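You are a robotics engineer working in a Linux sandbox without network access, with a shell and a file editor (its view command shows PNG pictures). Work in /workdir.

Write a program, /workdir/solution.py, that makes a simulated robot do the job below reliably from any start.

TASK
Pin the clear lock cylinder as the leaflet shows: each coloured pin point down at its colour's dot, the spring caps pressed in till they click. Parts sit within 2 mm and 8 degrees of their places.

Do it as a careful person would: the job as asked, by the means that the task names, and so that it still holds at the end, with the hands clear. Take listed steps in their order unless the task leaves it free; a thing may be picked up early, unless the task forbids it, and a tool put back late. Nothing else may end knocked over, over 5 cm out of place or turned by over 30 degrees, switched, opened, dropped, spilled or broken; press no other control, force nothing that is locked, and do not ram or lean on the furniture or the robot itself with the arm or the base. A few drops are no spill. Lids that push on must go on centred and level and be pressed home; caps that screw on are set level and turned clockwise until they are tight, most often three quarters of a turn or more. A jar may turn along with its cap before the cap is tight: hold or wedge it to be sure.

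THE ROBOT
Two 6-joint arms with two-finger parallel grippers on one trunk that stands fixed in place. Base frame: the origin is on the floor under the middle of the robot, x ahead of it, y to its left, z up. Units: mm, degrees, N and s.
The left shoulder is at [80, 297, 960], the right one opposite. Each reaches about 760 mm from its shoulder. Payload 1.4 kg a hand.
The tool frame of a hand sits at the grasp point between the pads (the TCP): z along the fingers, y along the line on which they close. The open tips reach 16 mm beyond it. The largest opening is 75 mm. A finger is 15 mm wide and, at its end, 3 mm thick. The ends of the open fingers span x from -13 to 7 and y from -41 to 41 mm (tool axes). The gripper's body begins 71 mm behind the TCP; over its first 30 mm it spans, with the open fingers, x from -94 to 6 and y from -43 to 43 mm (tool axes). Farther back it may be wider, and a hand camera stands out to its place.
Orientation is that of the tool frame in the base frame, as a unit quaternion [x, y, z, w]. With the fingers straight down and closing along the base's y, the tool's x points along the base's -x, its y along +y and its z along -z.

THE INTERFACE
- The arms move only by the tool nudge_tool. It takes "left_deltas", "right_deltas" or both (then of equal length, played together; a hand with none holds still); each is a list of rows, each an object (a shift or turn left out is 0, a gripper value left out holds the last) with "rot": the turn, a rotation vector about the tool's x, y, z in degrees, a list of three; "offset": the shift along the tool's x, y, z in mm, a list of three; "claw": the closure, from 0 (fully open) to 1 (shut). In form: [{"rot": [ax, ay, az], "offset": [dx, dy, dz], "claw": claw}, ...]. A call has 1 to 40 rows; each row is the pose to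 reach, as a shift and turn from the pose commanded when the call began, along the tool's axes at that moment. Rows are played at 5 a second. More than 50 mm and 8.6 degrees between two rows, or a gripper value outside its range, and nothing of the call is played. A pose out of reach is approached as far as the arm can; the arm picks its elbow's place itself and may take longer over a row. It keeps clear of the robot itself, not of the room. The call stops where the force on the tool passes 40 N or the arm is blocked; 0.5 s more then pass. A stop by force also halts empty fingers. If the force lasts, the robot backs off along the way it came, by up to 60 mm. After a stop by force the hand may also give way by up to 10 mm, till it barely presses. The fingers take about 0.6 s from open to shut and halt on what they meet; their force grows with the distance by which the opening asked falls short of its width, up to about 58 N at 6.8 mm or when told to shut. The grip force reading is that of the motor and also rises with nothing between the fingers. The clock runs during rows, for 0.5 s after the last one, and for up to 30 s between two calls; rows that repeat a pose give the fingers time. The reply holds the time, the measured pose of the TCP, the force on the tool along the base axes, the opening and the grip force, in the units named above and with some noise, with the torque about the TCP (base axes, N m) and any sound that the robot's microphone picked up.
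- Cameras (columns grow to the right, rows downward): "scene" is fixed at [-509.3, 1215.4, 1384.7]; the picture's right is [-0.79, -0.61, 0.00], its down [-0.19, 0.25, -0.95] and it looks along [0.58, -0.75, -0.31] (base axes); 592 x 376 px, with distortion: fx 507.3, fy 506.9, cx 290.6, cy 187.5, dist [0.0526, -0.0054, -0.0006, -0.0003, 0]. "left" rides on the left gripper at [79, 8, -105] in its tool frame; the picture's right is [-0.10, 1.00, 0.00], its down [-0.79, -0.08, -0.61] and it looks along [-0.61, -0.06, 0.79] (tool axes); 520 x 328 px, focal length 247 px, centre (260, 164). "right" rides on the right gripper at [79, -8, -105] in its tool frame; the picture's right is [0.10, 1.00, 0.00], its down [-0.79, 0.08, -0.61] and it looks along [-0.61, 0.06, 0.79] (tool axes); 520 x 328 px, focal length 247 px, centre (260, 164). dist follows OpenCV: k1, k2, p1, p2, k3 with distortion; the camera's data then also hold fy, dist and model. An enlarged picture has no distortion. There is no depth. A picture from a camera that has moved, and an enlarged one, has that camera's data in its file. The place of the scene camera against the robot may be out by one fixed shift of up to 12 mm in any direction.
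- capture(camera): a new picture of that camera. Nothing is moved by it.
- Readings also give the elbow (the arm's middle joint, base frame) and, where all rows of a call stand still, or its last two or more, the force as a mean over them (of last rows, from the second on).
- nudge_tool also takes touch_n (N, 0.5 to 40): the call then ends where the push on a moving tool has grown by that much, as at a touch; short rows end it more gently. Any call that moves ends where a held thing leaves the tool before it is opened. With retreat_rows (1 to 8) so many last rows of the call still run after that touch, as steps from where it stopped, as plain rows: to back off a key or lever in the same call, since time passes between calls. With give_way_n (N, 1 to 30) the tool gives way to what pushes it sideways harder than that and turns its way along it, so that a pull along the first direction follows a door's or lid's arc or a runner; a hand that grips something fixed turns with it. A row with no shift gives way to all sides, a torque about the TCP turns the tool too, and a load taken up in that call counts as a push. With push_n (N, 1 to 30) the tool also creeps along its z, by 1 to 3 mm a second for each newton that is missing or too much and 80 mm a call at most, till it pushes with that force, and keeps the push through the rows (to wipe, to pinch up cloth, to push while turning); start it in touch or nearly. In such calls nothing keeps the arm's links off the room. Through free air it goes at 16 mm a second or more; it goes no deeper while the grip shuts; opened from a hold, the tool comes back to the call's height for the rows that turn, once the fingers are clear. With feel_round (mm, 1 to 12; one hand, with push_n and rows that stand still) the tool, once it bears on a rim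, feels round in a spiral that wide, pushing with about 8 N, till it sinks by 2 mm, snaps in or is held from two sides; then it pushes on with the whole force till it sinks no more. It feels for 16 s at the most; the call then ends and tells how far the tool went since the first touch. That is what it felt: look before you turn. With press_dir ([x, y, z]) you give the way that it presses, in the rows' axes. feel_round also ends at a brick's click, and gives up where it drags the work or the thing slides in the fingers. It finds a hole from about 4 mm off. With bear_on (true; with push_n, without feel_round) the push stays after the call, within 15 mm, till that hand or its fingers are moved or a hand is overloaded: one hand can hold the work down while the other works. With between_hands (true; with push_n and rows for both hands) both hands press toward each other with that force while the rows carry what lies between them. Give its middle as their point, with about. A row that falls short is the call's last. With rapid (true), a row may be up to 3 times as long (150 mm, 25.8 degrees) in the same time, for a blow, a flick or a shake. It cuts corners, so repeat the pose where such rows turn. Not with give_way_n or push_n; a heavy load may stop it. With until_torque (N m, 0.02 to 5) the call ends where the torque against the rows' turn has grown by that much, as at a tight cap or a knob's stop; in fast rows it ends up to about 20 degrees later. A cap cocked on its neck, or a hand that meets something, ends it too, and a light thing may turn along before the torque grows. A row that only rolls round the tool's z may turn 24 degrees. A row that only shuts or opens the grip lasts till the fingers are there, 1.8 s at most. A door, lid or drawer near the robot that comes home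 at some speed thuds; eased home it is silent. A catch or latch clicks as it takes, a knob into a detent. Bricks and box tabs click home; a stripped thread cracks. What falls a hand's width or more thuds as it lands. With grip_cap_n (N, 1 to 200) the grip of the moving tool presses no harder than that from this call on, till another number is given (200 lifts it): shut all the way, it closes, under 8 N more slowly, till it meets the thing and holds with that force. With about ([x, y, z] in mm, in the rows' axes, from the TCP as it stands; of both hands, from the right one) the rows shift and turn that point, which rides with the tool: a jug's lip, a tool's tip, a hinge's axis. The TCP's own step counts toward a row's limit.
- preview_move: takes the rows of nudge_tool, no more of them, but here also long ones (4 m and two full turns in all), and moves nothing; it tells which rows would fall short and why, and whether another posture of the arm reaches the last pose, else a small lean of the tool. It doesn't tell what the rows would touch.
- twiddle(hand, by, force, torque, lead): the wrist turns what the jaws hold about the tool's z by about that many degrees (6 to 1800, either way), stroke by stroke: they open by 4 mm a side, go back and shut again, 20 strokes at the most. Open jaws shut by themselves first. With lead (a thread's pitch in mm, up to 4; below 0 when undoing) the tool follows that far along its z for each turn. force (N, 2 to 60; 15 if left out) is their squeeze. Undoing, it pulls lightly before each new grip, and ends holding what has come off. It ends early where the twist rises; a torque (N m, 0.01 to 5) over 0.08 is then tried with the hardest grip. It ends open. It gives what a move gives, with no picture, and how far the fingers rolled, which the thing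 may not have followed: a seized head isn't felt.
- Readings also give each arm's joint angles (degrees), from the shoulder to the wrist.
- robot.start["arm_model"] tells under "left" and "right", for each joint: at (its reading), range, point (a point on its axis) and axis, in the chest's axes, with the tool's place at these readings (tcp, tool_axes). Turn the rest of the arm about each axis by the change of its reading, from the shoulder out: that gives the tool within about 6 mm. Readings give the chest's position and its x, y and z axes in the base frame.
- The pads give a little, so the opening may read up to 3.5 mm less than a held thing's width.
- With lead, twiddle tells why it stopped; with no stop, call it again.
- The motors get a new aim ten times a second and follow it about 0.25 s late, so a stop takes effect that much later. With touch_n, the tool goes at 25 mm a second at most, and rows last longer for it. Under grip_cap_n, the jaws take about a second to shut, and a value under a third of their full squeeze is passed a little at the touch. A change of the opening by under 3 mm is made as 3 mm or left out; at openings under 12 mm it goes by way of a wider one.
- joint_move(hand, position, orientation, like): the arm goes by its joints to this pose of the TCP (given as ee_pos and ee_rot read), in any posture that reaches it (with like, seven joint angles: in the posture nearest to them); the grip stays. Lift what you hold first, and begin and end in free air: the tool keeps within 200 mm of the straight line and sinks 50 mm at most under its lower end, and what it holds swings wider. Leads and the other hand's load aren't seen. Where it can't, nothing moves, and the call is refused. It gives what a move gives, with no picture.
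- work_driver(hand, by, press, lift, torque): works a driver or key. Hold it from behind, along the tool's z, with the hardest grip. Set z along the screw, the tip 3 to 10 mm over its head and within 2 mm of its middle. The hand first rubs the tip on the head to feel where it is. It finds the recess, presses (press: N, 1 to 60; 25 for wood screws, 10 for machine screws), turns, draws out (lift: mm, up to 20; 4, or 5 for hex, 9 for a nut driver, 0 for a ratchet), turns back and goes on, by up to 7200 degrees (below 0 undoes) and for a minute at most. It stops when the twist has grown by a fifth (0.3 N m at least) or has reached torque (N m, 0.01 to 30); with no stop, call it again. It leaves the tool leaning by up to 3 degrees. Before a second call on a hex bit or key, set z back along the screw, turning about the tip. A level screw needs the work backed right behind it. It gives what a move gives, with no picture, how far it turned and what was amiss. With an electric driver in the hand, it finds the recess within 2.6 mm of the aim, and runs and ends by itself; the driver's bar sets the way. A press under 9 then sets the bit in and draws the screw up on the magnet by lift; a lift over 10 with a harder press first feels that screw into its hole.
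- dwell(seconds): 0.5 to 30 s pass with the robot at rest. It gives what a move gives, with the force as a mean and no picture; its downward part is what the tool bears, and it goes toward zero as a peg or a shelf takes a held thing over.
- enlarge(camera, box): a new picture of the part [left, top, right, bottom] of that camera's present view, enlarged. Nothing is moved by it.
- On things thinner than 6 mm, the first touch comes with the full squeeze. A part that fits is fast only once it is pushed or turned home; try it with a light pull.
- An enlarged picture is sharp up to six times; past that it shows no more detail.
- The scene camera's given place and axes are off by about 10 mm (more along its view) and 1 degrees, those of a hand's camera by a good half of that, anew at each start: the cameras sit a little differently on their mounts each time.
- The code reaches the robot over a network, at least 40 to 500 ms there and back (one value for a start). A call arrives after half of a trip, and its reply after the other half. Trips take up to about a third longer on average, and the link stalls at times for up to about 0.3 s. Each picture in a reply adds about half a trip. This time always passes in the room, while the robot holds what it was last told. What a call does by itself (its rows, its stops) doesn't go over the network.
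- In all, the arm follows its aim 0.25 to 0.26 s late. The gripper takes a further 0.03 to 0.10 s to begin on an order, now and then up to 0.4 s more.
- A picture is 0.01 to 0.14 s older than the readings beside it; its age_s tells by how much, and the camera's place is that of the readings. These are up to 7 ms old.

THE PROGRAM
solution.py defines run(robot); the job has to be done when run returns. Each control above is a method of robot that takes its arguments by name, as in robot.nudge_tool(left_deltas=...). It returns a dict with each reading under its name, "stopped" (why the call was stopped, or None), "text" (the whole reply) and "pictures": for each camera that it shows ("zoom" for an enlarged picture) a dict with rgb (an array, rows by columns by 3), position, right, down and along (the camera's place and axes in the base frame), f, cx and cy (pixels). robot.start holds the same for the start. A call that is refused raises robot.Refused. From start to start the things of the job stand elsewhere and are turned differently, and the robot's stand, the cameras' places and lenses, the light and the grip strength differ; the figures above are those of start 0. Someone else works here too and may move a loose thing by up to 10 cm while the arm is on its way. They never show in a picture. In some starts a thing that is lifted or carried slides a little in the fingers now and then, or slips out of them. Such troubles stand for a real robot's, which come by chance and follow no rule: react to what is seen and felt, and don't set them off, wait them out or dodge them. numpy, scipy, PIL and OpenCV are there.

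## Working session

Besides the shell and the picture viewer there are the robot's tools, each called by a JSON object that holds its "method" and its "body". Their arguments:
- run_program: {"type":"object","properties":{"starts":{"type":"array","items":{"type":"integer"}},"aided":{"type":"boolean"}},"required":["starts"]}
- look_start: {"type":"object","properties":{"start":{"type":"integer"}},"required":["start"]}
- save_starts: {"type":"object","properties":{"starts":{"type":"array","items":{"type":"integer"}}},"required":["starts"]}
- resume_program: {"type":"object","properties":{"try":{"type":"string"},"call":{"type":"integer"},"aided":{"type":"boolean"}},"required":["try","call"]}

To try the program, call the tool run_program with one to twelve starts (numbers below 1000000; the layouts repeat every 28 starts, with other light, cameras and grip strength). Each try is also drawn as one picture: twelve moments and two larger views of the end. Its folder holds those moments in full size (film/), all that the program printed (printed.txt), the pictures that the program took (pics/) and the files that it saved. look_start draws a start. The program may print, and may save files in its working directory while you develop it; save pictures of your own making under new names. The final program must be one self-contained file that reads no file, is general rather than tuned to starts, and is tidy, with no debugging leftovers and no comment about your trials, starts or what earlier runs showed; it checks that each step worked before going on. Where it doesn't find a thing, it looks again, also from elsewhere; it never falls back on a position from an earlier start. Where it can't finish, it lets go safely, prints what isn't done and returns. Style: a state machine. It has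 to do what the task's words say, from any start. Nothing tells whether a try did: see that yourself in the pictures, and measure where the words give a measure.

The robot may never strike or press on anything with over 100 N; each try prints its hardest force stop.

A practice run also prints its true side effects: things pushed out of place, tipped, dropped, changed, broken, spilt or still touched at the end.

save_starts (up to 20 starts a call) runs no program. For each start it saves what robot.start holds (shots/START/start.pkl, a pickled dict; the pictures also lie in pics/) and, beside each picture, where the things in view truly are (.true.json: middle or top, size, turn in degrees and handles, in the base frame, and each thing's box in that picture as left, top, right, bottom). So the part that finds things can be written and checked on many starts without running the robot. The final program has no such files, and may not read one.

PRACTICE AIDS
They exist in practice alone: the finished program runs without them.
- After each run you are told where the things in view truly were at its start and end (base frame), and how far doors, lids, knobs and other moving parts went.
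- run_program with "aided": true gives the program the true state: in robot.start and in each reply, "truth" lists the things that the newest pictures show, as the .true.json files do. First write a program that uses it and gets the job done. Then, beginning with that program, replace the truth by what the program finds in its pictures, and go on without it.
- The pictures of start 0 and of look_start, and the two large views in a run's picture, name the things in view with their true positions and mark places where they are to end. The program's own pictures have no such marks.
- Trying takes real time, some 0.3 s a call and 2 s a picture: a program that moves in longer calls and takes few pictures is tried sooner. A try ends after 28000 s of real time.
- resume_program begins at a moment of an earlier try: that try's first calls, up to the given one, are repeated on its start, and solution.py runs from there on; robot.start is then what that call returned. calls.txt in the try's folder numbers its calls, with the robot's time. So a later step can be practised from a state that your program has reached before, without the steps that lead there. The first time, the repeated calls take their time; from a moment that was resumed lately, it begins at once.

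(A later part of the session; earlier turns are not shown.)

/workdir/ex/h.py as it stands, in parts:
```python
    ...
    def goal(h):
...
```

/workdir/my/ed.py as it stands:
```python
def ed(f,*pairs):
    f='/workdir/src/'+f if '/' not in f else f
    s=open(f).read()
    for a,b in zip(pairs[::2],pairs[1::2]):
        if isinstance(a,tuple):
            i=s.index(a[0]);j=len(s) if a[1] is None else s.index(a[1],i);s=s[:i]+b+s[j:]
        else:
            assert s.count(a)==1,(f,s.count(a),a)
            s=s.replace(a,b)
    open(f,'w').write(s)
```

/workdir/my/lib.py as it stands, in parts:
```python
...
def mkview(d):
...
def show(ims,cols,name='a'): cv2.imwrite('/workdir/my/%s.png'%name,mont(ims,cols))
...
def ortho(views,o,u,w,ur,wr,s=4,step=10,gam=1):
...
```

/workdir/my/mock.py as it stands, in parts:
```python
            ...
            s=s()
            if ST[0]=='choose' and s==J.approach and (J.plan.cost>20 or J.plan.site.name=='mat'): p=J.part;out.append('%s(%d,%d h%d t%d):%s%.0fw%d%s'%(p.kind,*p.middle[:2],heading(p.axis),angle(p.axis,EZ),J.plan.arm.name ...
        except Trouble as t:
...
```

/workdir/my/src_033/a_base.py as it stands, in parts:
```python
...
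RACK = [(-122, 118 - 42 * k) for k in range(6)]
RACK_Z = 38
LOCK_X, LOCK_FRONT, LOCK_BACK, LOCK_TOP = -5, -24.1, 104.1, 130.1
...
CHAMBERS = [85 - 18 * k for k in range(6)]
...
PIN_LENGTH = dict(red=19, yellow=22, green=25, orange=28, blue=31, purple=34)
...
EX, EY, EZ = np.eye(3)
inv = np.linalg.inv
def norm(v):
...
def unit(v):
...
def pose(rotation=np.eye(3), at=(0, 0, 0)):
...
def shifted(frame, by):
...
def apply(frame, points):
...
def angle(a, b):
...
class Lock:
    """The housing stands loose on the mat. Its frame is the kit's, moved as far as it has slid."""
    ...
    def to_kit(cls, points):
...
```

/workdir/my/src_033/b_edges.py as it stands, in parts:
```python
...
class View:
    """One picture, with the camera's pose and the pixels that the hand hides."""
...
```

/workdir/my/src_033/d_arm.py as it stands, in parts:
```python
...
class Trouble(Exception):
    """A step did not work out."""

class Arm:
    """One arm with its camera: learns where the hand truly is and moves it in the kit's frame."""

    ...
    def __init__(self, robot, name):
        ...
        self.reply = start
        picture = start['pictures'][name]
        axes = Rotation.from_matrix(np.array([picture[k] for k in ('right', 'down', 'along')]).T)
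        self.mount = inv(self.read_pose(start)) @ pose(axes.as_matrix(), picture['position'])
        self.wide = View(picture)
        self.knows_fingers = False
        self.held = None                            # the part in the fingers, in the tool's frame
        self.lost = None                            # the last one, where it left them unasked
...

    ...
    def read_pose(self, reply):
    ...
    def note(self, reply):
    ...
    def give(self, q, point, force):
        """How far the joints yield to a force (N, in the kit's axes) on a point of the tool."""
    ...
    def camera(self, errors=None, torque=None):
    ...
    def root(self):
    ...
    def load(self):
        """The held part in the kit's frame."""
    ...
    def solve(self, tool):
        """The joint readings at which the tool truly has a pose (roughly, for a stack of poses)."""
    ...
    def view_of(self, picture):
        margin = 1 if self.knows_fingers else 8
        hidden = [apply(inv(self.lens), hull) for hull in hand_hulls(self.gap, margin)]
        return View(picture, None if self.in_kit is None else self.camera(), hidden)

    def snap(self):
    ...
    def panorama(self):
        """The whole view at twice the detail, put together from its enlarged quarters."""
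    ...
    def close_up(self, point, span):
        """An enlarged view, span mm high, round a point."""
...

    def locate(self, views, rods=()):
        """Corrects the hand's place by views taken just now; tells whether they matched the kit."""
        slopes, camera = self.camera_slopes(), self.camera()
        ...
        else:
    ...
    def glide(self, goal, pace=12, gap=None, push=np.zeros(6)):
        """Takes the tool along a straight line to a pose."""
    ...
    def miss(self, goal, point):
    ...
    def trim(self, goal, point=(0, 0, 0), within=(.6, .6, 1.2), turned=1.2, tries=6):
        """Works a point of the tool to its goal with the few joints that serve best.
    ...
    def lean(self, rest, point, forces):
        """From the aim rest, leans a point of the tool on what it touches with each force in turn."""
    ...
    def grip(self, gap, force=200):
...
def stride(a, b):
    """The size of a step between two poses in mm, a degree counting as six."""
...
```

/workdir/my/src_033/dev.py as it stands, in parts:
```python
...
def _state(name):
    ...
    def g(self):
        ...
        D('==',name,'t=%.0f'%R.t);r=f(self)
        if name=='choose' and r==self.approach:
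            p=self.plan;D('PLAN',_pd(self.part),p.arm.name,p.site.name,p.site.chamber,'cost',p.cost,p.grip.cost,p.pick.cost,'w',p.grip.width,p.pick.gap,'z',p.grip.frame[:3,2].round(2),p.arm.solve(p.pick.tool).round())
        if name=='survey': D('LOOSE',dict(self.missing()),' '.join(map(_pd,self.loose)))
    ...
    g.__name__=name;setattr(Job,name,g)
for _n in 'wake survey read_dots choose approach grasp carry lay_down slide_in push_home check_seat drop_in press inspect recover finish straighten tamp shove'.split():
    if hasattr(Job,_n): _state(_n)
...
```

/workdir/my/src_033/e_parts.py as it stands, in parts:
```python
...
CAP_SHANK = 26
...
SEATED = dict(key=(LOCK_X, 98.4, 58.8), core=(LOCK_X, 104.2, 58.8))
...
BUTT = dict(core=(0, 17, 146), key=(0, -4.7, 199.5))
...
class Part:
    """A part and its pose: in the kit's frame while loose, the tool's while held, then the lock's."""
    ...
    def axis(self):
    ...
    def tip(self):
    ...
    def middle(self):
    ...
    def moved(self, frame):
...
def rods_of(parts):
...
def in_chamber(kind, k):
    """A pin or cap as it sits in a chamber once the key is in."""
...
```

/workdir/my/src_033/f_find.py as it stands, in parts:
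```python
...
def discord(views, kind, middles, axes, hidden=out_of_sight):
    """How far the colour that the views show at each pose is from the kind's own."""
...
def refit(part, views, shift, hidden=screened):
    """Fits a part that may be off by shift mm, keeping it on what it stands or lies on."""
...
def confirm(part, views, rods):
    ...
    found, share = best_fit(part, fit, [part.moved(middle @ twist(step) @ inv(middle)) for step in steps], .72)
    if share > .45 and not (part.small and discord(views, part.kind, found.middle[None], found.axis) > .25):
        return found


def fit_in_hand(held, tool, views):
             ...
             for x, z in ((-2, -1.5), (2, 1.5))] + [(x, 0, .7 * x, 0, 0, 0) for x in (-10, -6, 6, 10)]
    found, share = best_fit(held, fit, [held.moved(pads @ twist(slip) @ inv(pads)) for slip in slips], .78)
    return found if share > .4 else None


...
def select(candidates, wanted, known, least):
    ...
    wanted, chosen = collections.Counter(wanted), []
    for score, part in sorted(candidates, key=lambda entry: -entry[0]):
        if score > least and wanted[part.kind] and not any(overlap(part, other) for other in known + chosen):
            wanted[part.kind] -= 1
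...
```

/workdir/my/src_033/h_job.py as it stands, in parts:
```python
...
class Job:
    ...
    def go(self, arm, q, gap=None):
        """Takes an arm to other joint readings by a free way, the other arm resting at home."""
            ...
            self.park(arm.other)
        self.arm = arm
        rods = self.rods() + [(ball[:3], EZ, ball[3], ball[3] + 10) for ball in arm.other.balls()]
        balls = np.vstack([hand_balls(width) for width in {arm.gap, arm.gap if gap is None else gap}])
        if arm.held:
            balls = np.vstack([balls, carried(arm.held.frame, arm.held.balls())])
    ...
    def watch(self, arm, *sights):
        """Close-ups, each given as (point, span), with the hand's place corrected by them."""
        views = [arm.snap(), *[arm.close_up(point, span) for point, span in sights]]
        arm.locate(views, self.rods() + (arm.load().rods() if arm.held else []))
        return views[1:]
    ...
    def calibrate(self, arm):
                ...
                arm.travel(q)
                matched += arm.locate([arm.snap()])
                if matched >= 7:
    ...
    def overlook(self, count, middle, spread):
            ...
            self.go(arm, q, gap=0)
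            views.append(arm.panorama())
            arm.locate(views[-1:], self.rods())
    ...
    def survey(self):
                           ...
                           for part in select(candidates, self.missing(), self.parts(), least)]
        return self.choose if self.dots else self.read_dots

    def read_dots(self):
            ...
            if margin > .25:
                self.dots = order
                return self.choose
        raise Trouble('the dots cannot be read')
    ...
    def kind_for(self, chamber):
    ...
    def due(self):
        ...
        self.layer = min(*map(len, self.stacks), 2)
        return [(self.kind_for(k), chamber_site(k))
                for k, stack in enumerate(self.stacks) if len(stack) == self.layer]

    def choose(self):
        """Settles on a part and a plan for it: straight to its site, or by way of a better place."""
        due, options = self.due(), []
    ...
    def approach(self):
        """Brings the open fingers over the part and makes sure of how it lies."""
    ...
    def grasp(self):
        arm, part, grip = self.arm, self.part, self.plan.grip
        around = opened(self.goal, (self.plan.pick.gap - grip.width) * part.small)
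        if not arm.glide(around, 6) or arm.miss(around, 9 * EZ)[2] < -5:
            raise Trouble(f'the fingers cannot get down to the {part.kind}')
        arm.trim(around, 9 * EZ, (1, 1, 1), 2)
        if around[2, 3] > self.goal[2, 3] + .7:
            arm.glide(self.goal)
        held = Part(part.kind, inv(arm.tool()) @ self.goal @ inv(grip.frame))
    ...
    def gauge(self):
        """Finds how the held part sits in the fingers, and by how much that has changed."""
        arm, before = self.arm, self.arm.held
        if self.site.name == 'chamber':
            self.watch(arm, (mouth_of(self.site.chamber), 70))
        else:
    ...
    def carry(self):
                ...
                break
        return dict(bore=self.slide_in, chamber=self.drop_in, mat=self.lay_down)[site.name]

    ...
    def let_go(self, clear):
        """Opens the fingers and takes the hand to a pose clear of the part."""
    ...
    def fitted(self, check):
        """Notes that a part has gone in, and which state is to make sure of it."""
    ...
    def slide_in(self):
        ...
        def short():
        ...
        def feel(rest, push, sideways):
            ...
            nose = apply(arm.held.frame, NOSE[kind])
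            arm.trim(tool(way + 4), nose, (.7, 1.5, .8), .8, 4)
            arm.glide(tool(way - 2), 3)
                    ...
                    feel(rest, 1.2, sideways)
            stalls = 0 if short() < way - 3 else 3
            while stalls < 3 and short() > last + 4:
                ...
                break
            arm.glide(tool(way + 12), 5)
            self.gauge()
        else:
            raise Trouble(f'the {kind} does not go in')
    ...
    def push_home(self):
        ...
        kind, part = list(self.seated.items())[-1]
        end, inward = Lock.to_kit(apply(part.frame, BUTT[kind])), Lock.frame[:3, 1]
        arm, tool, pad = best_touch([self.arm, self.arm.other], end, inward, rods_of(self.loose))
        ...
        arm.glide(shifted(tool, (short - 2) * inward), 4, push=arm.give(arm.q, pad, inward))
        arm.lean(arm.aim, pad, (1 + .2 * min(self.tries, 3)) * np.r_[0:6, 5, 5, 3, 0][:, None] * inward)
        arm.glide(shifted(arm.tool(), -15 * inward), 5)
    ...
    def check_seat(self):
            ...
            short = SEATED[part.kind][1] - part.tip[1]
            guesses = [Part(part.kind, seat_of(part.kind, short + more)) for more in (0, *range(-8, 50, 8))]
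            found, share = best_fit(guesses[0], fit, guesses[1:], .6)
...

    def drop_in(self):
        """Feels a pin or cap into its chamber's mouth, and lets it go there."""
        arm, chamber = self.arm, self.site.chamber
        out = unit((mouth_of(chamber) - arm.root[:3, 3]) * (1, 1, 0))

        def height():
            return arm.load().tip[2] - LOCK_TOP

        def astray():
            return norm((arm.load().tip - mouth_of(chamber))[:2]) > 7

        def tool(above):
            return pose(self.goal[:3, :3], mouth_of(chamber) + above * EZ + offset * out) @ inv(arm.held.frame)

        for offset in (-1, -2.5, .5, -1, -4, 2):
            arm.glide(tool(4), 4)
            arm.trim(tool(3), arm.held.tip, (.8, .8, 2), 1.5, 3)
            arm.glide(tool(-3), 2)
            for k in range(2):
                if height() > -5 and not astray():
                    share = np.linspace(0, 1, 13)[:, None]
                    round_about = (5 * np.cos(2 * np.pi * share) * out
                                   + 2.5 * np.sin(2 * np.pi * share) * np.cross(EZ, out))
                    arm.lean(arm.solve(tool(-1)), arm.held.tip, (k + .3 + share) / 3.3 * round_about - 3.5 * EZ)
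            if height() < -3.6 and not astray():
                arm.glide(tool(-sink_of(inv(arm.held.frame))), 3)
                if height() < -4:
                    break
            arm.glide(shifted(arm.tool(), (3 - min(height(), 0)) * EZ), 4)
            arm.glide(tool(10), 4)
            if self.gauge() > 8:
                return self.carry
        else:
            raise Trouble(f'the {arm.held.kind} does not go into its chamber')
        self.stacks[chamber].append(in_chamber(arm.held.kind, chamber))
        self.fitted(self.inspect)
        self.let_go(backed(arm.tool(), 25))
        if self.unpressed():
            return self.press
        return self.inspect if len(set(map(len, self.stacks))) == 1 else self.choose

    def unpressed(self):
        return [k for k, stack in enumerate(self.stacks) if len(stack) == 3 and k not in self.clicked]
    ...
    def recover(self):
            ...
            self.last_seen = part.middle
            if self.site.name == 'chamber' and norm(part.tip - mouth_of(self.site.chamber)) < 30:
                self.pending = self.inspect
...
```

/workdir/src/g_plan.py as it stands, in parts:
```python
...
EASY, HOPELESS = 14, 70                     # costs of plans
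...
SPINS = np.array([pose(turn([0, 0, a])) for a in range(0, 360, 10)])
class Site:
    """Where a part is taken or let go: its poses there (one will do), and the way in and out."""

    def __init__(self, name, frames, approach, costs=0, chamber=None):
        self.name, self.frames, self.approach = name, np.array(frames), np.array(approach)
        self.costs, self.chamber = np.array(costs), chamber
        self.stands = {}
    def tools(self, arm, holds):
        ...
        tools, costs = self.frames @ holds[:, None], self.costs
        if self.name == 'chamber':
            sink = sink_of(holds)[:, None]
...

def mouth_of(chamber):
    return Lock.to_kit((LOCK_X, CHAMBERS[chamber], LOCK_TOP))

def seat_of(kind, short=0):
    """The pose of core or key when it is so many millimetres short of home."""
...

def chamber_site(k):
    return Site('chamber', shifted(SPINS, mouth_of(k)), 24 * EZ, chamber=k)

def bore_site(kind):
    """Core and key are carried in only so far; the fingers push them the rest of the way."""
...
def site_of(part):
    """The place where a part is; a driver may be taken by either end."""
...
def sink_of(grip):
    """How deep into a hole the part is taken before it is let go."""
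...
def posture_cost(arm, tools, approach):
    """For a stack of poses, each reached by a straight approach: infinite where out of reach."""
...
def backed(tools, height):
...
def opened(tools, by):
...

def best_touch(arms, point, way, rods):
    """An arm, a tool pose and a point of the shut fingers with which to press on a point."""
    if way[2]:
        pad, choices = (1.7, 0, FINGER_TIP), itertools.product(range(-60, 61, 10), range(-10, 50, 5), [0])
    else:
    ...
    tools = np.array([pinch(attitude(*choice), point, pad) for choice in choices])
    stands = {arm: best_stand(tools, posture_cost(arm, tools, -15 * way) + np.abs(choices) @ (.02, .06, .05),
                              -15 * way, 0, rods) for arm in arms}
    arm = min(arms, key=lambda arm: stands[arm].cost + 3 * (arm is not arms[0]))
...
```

```bash
cd /workdir && cat > my/t.py <<'EOF'
exec(open('/workdir/my/ed.py').read())
ed('g_plan.py',
"costs=0, chamber=None):","costs=0, hole=None):",
"self.costs, self.chamber = np.array(costs), chamber","self.costs, self.hole = np.array(costs), hole",
"if self.name == 'chamber':","if self.name == 'hole':",
("def mouth_of(chamber):","def seat_of"),
'''def mouth_of(hole):
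    """The mouth of a chamber or, counting on from those, of a hole in the caps' rack."""
    if hole < len(CHAMBERS):
        return Lock.to_kit((LOCK_X, CHAMBERS[hole], LOCK_TOP))
    return np.array([*RACK[hole - len(CHAMBERS)], RACK_Z], float)


''',
("def chamber_site(k):","def bore_site"),
'''def hole_site(hole):
    return Site('hole', shifted(SPINS, mouth_of(hole)), 24 * EZ, hole=hole)


''')
ed('d_arm.py',
"""        picture = start['pictures'][name]
        axes = Rotation.from_matrix(np.array([picture[k] for k in ('right', 'down', 'along')]).T)
        self.mount = inv(self.read_pose(start)) @ pose(axes.as_matrix(), picture['position'])
        self.wide = View(picture)
        self.knows_fingers = False
""","""        self.mount = inv(self.read_pose(start)) @ read_camera(start['pictures'][name])
        self.wide = View(start['pictures'][name])
        self.knows_fingers = self.crept = False
""",
"""class Arm:
""",'''def read_camera(picture):
    axes = Rotation.from_matrix(np.array([picture[k] for k in ('right', 'down', 'along')]).T)
    return pose(axes.as_matrix(), picture['position'])


class Arm:
''',
"""        margin = 1 if self.knows_fingers else 8
""","""        self.crept |= stride(read_camera(picture), self.read_pose(self.reply) @ self.mount) > .7
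        margin = 1 if self.knows_fingers else 8
""",
"""    def locate(self, views, rods=()):
""",'''    def at_rest(self, take):
        """The views that take() returns, taken again if the arm has moved since its last readings."""
        for _ in range(3):
            self.crept = False
            views = take()
            if not self.crept:
                break
            self.note(self.robot.dwell(seconds=1))
        return views

    def locate(self, views, rods=()):
''')
ed('f_find.py',
"""    if share > .45 and not (part.small and discord(views, part.kind, found.middle[None], found.axis) > .25):
        return found
""","""    off_colour = part.kind in PIN_LENGTH and discord(views, part.kind, found.middle[None], found.axis) > .25
    return found if share > .5 and not off_colour else None
""",
"for slip in slips], .78)","for slip in slips],\n                            .78 if held.small else .62)",
"key=lambda entry: -entry[0]):\n        if score > least","key=lambda entry: -entry[0] - .08 * (entry[1].kind == 'cap')):\n        if score > least")
ed('h_job.py',
"""        self.arm = arm
        rods = self.rods() +""","""        self.arm = arm
        if gap is not None and gap < arm.gap - 3:
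            arm.grip(gap)
        rods = self.rods() +""",
"        views = [arm.snap(), *[arm.close_up(point, span) for point, span in sights]]\n",
"        views = arm.at_rest(lambda: [arm.snap(), *itertools.starmap(arm.close_up, sights)])\n",
"views.append(arm.panorama())","views.append(arm.at_rest(arm.panorama))",
"matched += arm.locate([arm.snap()])","matched += arm.locate([arm.at_rest(arm.snap)])",
"(self.kind_for(k), chamber_site(k))","(self.kind_for(k), hole_site(k))",
"""    def choose(self):
""",'''    def rescue(self):
        """Plans to stand a cap in the rack that leans on the board's edge and could roll off the bench."""
        holes = [hole for hole in range(len(CHAMBERS), len(CHAMBERS + RACK))
                 if all(norm(part.middle - mouth_of(hole)) > 15 for part in self.loose)]
        for part in self.loose if self.setbacks < 4 and not self.seated else []:
            if part.kind == 'cap' and .2 < abs(part.axis[2]) < .98:
                source = site_of(part)
                plans = [best_plan(self.arms, 'cap', source, hole_site(hole), self.rods(part), EASY + 8)
                         for hole in holes]
                if any(plans):
                    self.part, self.plan = part, min(filter(None, plans), key=lambda plan: plan.cost)
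                    return self.approach
        return self.choose

    def choose(self):
''',
"        return self.choose if self.dots else self.read_dots","        return self.rescue if self.dots else self.read_dots",
"""                self.dots = order
                return self.choose""","""                self.dots = order
                return self.rescue""",
"""        around = opened(self.goal, (self.plan.pick.gap - grip.width) * part.small)
""","""        around = opened(self.goal, (self.plan.pick.gap - grip.width) * part.small)
        above = backed(around, .8 * site_of(part).approach[2])
        if norm(arm.miss(above, 9 * EZ)[:2]) > 2.5:
            arm.glide(above, 6)
            arm.trim(above, 9 * EZ, (2, 2, 4), 3, 2)
""",
"""        if self.site.name == 'chamber':
            self.watch(arm, (mouth_of(self.site.chamber), 70))""","""        if self.site.name == 'hole':
            self.watch(arm, (mouth_of(self.site.hole), 70))""",
"chamber=self.drop_in","hole=self.drop_in",
"""            arm.trim(tool(way + 4), nose""","""            if short() > way + 20:
                arm.glide(tool(way + 12), 5)
            arm.trim(tool(way + 4), nose""",
("            stalls = 0 if short() < way - 3 else 3","                break\n            arm.glide(tool(way + 12), 5)\n            self.gauge"),
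"""            stalls, step = 3 * (short() > way - 3), 8
            while stalls < 3 and short() > last + 4:
                before = short()
                arm.glide(tool(max(before - step, last)), 5, push=arm.give(arm.q, nose, 1.5 * inward))
                if short() > before - 3:
                    feel(arm.aim, 1 + stalls, 2)
                stalls, step = (stalls + 1, 8) if short() > before - 3 else (0, min(step + 6, 20))
            if short() < max(last + 8, 35):
""",
("    def drop_in(self):","    def unpressed"),
'''    def drop_in(self):
        """Feels a pin or cap into the mouth of its hole, and lets it go there."""
        arm, hole = self.arm, self.site.hole
        out = unit((mouth_of(hole) - arm.root[:3, 3]) * (1, 1, 0))

        def height():
            return (arm.load().tip - mouth_of(hole))[2]

        def astray():
            return norm((arm.load().tip - mouth_of(hole))[:2]) > 7

        def tool(above):
            return pose(self.goal[:3, :3], mouth_of(hole) + above * EZ + offset * out) @ inv(arm.held.frame)

        for offset in (-1, -2.5, .5, -1, -4, 2):
            arm.glide(tool(4), 4)
            arm.trim(tool(3), arm.held.tip, (.8, .8, 2), 1.5, 3)
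            arm.glide(tool(-3), 2)
            for k in range(2):
                if height() > -5 and not astray():
                    share = np.linspace(0, 1, 13)[:, None]
                    round_about = (5 * np.cos(2 * np.pi * share) * out
                                   + 2.5 * np.sin(2 * np.pi * share) * np.cross(EZ, out))
                    arm.lean(arm.solve(tool(-1)), arm.held.tip, (k + .3 + share) / 3.3 * round_about - 3.5 * EZ)
            if height() < -3.6 and not astray():
                arm.glide(tool(-sink_of(inv(arm.held.frame))), 3)
                if height() < -4:
                    break
            arm.glide(shifted(arm.tool(), (3 - min(height(), 0)) * EZ), 4)
            arm.glide(tool(10), 4)
            if self.gauge() > 8:
                return self.carry
        else:
            raise Trouble(f'the {arm.held.kind} does not go into its hole')
        if hole >= len(CHAMBERS):
            self.loose.append(Part('cap', pose(at=mouth_of(hole) - CAP_SHANK * EZ)))
            self.let_go(backed(arm.tool(), 25))
            return self.rescue
        self.stacks[hole].append(in_chamber(arm.held.kind, hole))
        self.fitted(self.inspect)
        self.let_go(backed(arm.tool(), 25))
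        if self.unpressed():
            return self.press
        return self.inspect if len(set(map(len, self.stacks))) == 1 else self.choose

''',
"if self.site.name == 'chamber' and norm(part.tip - mouth_of(self.site.chamber)) < 30:",
"if self.seated and self.site.name == 'hole' and norm(part.tip - mouth_of(self.site.hole)) < 30:",
"for more in (0, *range(-8, 50, 8))]","for more in (0, *range(-8, 72, 8))]",
)
ed('dev.py',"p.site.chamber","p.site.hole","if name=='choose' and r==self.approach","if name in('choose','rescue') and r==self.approach","wake survey read_dots choose","wake survey read_dots rescue choose")
ed('/workdir/my/mock.py',"ST[0]=='choose' and s==J.approach and (J.plan.cost>20 or J.plan.site.name=='mat')","s==J.approach and (J.plan.cost>20 or J.plan.site.name=='mat' or ST[0]=='rescue' or J.part.kind=='core')")
EOF
python3 my/t.py && grep -n "chamber_site\|\.chamber\b" src/*.py my/*.py | head; cat my/dh.py; cat my/coll.py my/tp.py
```

```text
my/pe.py:17:        do([p for p in P if p.kind==c][0],chamber_site(CHAMBERS[i]))
my/pe.py:20:        if p.kind in('driver','cap'): do(p,chamber_site(CHAMBERS[2]))
my/t.py:4:"self.costs, self.chamber = np.array(costs), chamber","self.costs, self.hole = np.array(costs), hole",
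my/t.py:15:("def chamber_site(k):","def bore_site"),
my/t.py:74:"(self.kind_for(k), chamber_site(k))","(self.kind_for(k), hole_site(k))",
my/t.py:104:            self.watch(arm, (mouth_of(self.site.chamber), 70))""","""        if self.site.name == 'hole':
my/t.py:167:"if self.site.name == 'chamber' and norm(part.tip - mouth_of(self.site.chamber)) < 30:",
my/t.py:171:ed('dev.py',"p.site.chamber","p.site.hole","if name=='choose' and r==self.approach","if name in('choose','rescue') and r==self.approach","wake survey read_dots choose","wake survey read_dots rescue choose")
import re,sys,glob,numpy as np,collections
np.set_printoptions(precision=1,suppress=True,linewidth=200)
for d in sorted(glob.glob('/workdir/runs/%s_start*'%sys.argv[1])):
    st='';R=collections.defaultdict(list);first=False
    for l in open(d+'/out.txt'):
        m=re.search(r'== (\w+)',l)
        if m: first=(st=='grasp' and m[1]=='carry');st=m[1]
        m=re.search(r'loc (\w)',l)
        if m: arm=m[1]
        m=re.search(r'fit ([\d.]+) \(([\d.]+) (\d+)\) (\w+)\(.* d \[(.*?)\] \[(.*?)\]',l)
        if m and first:
            first=False;v=np.array(m[5].split(),float);k=m[4] if m[4] in('cap','driver','core','key') else 'pin'
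            R[k].append('%s%.1f/%.1f%s'%(arm,v@(-.57,0,.82),v@(.82,0,.57),'*'*(m[3]!='1')))
    print(d[-11:])
    for k in('pin','driver','cap'): print('  ',k,*R[k])
# collect close-ups: pre-grasp and first in-hand, for all small parts
exec(open('/workdir/my/lib.py').read())
out=[]
for run in sys.argv[2:]:
    V={v.n:v for v in views('runs/'+run) if v.size[0]<1000};C=cks(run)
    for f in sorted(glob.glob('runs/%s/d_*'%run)):
        _,n,what,kind=os.path.basename(f)[:-4].split('_')[:4];n=int(n)
        if kind in('core','key'): continue
        if what=='pre':
            c=[c for c in C if c[0]<n and c[1]=='approach'][-1];j=jf(c[2]);out.append(dict(run=run,n=n,what=what,kind=kind,v=V[n].__dict__,frame=j.part.frame,rods=j.rods(j.part),lock=Lock.frame))
        elif what=='hand':
            g=[i for i,c in enumerate(C) if c[0]<n and c[1]=='grasp'][-1];j=jf(C[g+1][2]);held=j.arm.held
            tool=V[n].camera@inv(j.arm.lens)
            out.append(dict(run=run,n=n,what=what,kind=kind,v=V[n].__dict__,held=held.frame,tool=tool,g=C[g][0],lock=Lock.frame))
pickle.dump(out,open(sys.argv[1],'wb'));print(len(out))
exec(open('/workdir/my/lib.py').read())
A=load('my/cu.pkl');rng=np.random.default_rng(0)
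_fit=refit;S=[]
def refit(*a,**k):
    r=_fit(*a,**k);S.append(round(r[1],2));return r
for c in A:
    if c['what']!='pre' or c['kind'] not in sys.argv[1:]: continue
    if c['frame'][2,2]>.98 and c['n']%3: continue
    v=mkview(c['v']);Lock.frame=c['lock'];h=Part(c['kind'],c['frame']);o=[];t=time.time();m=pose(at=h.middle);side=unit(v.camera[:3,0]*(1,1,0))
    for pert in ((0,0,0,0,0,0),(1.5,-1.5,0,0,0,4),(-3,-3,0,0,0,-10),(*(22*side),0,0,0),(*(-22*side),0,0,0)):
        S.clear();f=confirm(h.moved(m@twist(np.array(pert,float))@inv(m)),[v],c['rods'])
        o.append('%s %s'%(max(S),'None' if f is None else '%s %d'%((f.middle-h.middle).round(1),angle(f.axis,h.axis))))
    print(c['run'][9:],c['n'],c['kind'][:3],int(angle(h.axis,EZ)),' | '.join(o),'%.1fs'%((time.time()-t)/5))
```

```bash
cd /workdir && export OMP_NUM_THREADS=1 OPENBLAS_NUM_THREADS=1 && python3 my/coll.py my/cu2.pkl 032_start12 032_start13 032_start6 032_start10 && cat > my/t.py <<'EOF'
exec(open('/workdir/my/lib.py').read())
A=[c for c in load('my/cu2.pkl') if c['kind'] in PIN_LENGTH]
ims=[]
for c in A:
    if c['what']=='hand' and c['run'] in('032_start12','032_start13') and len(ims)<8:
        v=mkview(c['v']);ims.append(cv2.resize(v.rgb[::-1,::-1,::-1][:,110:410].copy(),None,fx=1.2,fy=1.2,interpolation=cv2.INTER_CUBIC))
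show(ims,4)
EOF
python3 my/t.py
```

```text
159
```

View /workdir/my/a.png

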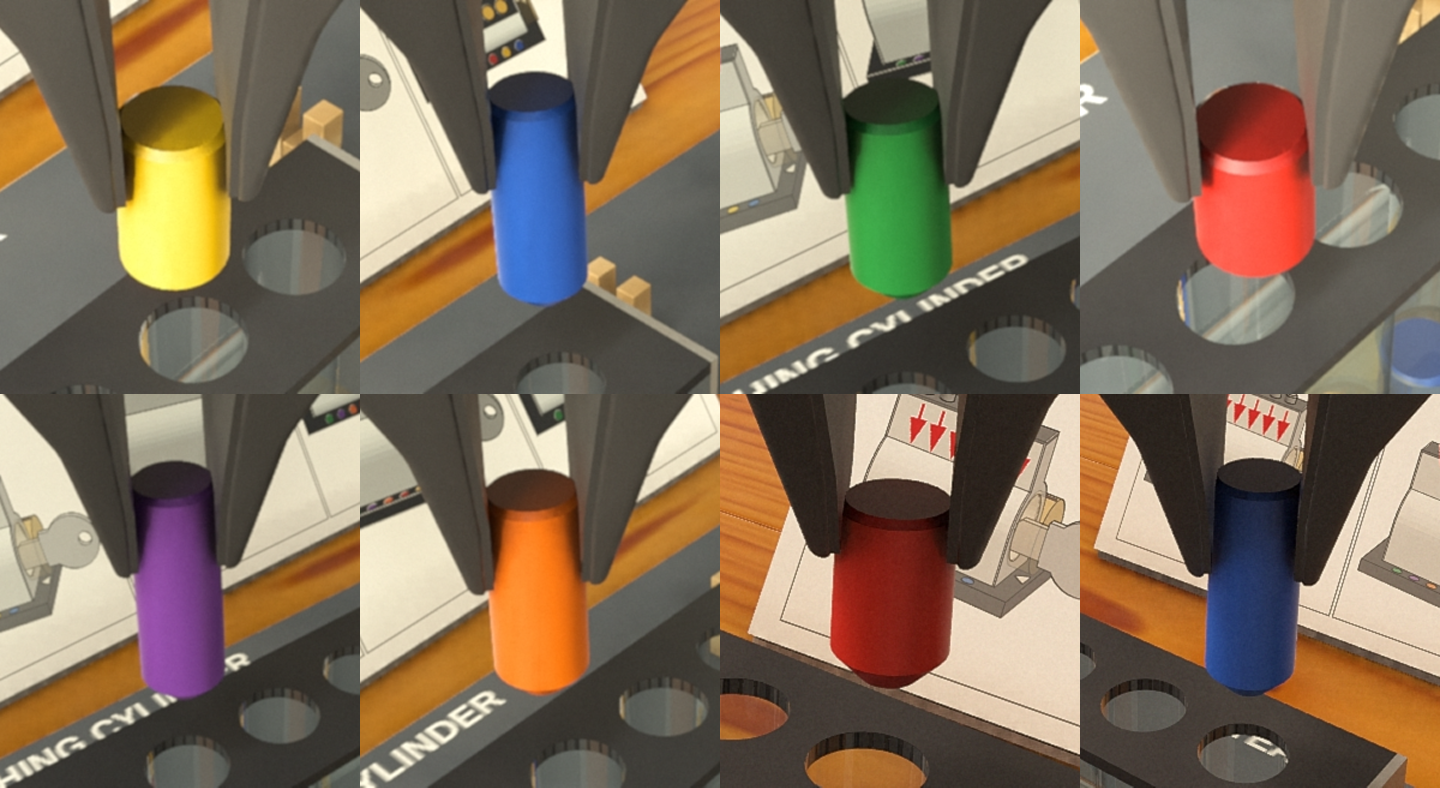

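```bash
cd /workdir && export OMP_NUM_THREADS=1 OPENBLAS_NUM_THREADS=1 && cat > my/t.py <<'EOF'
exec(open('/workdir/my/lib.py').read())
A=[c for c in load('my/cu2.pkl') if c['kind'] in PIN_LENGTH and c['what']=='pre']
ims=[]
for c in A:
    p=Part(c['kind'],c['frame']);v=mkview(c['v']);Lock.frame=c['lock']
    f,sh=refit(p,[v],1.5)
    a=angle(f.axis,v.eye-f.middle)
    if abs(a-90)<42:
        side=unit(np.cross(f.axis,v.eye-f.middle))
        ims.append(ortho([v],f.tip,side,f.axis,(-9,9),(-4,38),s=12,step=6));print(c['run'],c['n'],c['kind'],a,sh)
show(ims[:12],6)
EOF
python3 my/t.py; grep -h -A12 "PLAN \(purple\|red\|blue\)" runs/032_start1[23]/out.txt | grep "PLAN\| grip " | sed 's/  */ /g' | sed 's/.*PLAN \([a-z]*\).* w /\1 w /; s/.*gap/gap/' | cut -c1-40 | paste - - 
```

```text
032_start13 182 red 54.84155512008367 0.9246781782974443
032_start13 202 blue 51.05510334367961 0.9550519354383014
032_start13 225 orange 53.95170085236738 0.8486190871460111
032_start6 271 blue 51.469946277558385 0.8113751722756835
032_start6 337 red 52.56613141111405 0.7860499549510781
032_start6 380 orange 52.27933479369821 0.7017497325425754
blue w 12 22 z [ 0.42 0. -0.91] [ -7. 20	gap 10.4
red w 12 22 z [ 0.17 0. -0.98] [ 15. 20.	gap 10.4
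purple w 12 22 z [ 0.42 0. -0.91] [-20. 	gap 10.4
red w 12 22 z [ 0.57 0. -0.82] [60. 62. 	gap 10.4
blue w 12 22 z [ 0.5 0. -0.87] [51. 60. 	gap 10.4
purple w 12 22 z [ 0.42 0. -0.91] [44. 4	gap 10.4
```

View /workdir/my/a.png

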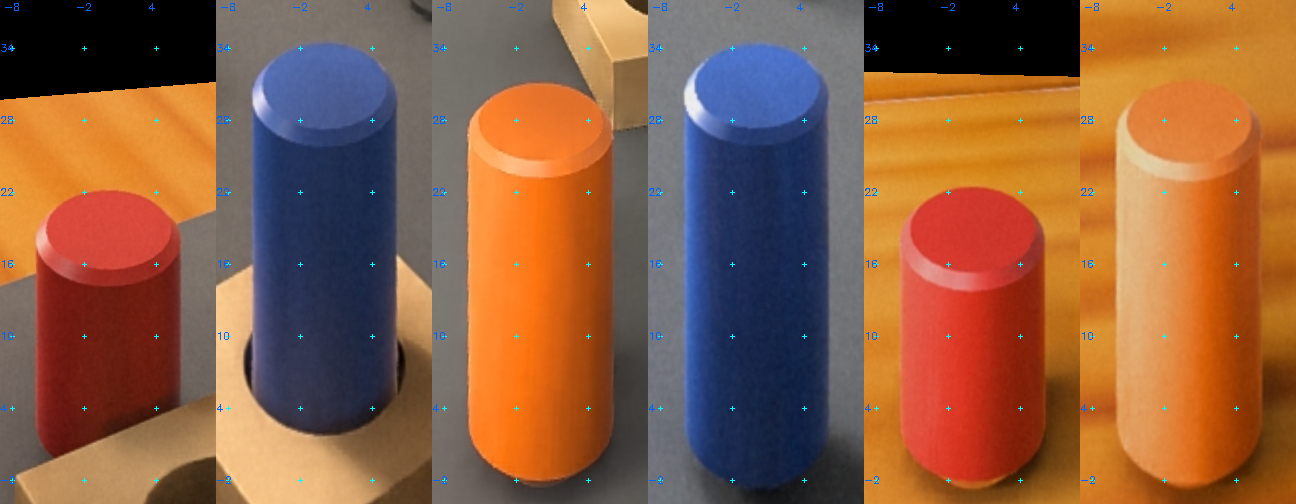

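```bash
cd /workdir && export OMP_NUM_THREADS=1 OPENBLAS_NUM_THREADS=1 && cat > my/t.py <<'EOF'
exec(open('/workdir/my/ed.py').read())
ed('f_find.py',
"""    return found if share > .4 else None
""","""    # One picture tells little of a small part's distance from the camera.
    sight = unit(9 * EZ - apply(inv(tool), views[0].eye))
    farther = (apply(found.frame @ inv(held.frame), 9 * EZ) - 9 * EZ) @ sight
    return found.moved(pose(at=-.7 * held.small * farther * sight)) if share > .4 else None
""")
EOF
python3 my/t.py; (python3 my/mock.py 10 13 18 4 22 > my/o1.txt 2>&1 &  python3 my/mock.py 6 12 2 8 19 > my/o2.txt 2>&1; wait); cat my/o1.txt my/o2.txt
```

```text
10 48s [333] 6 cap(-166,-42 h44 t57):r5w16 | core(-69,-283 h-9 t88):r22w49> | core(-17,-180 h-94 t90):r5w49 | [push_home: the right hand cannot reach] | cap(-146,-88 h81 t84):l26w10>
13 20s [301] 6 core(-105,-204 h-90 t89):r7w49
18 60s [319] 6 core(-134,-208 h16 t87):r55w49> | core(3,-191 h-100 t90):r6w49 | cap(-98,-87 h90 t84):r23w37>
4 107s [323] 6 core(-39,-236 h72 t88):r7w49 | driver(-6,249 h-19 t90):r28w12 | cap(-151,-47 h-72 t83):r18w10> | cap(-91,-74 h-104 t84):r28w16 | cap(-144,-6 h89 t84):r32w37>
22 29s [323] 6 cap(-171,-108 h-130 t105):r16w16 | cap(-167,46 h-147 t111):r16w16 | core(-11,-258 h-156 t88):r5w49
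6 54s [309] 6 core(-4,-239 h-109 t88):r6w49 | cap(-141,-82 h95 t83):r36w37>
12 31s [298] 6 core(-25,-315 h88 t82):r6w49
2 24s [300] 6 core(-127,-275 h178 t89):r3w49
8 24s [298] 6 core(13,-245 h72 t88):r11w49
19 49s [305] 6 cap(-167,-109 h41 t58):r5w16 | core(-105,-204 h-90 t90):r7w49 | yellow(-171,219 h179 t89):r29w12 | [choose: no driver is found within reach]
```

```bash
cd /workdir && export OMP_NUM_THREADS=1 OPENBLAS_NUM_THREADS=1 && cat > my/t.py <<'EOF'
exec(open('/workdir/my/ed.py').read())
ed('g_plan.py',
"def best_touch(arms, point, way, rods):","def best_touch(arms, point, approach, rods):",
"    if way[2]:\n","    if approach[2]:\n",
"""posture_cost(arm, tools, -15 * way) + np.abs(choices) @ (.02, .06, .05),
                              -15 * way, 0, rods)""","""posture_cost(arm, tools, approach) + np.abs(choices) @ (.02, .06, .05),
                              approach, 0, rods)""")
ed('h_job.py',
("        end, inward = Lock.to_kit(apply(part.frame, BUTT[kind]))","        arm.lean(arm.aim, pad, (1 + .2"),
"""        inward, short = Lock.frame[:3, 1], max(SEATED[kind][1] - part.tip[1], 0)
        arm, tool, pad = best_touch([self.arm, self.arm.other], apply(seat_of(kind), BUTT[kind]),
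                                    -(short + 18) * inward, rods_of(self.loose))
        self.go(arm, arm.solve(shifted(tool, -(short + 18) * inward)), gap=0)
        arm.glide(shifted(tool, -2 * inward), 4, push=arm.give(arm.q, pad, inward))
""")
ed('/workdir/ex/full.py','=6','=10')
EOF
python3 my/t.py; (python3 my/mock.py 10 1  > my/o1.txt 2>&1 &  python3 my/mock.py 15 3 23 > my/o2.txt 2>&1; wait); cat my/o1.txt my/o2.txt; my/b.sh ex/full.py; df -h /workdir | tail -1; du -sh runs
```

```text
10 44s [330] 6 cap(-166,-42 h44 t57):r5w16 | core(-69,-283 h-9 t88):r22w49> | core(-17,-180 h-94 t90):r5w49 | cap(-146,-88 h81 t84):l26w10>
1 45s [323] 6 cap(-164,-107 h152 t115):l17w16 | core(-21,-260 h20 t88):r18w49> | core(-20,-205 h-104 t90):r6w49 | driver(21,350 h84 t89):l29w12 | driver(74,354 h-89 t90):l51w12
15 17s [327] 6 cap(-164,122 h-15 t53):l5w16 | cap(-164,-110 h-4 t54):r6w16 | core(-105,-204 h-90 t90):r10w49
3 41s [316] 6 core(-57,-268 h-158 t88):r4w49 | [approach: the cap lies otherwise than was thought] | cap(-158,24 h-3 t76):r17w10> | cap(-147,133 h23 t84):r21w10> | [approach: the cap lies otherwise than was thought]
23 21s [312] 6 cap(-163,16 h-167 t113):r17w16 | core(-104,-204 h-89 t90):r10w49 | cap(-144,-93 h-86 t84):r21w16
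/dev/vda        252G  7.7G   74G  10% /
5.2G	runs
```

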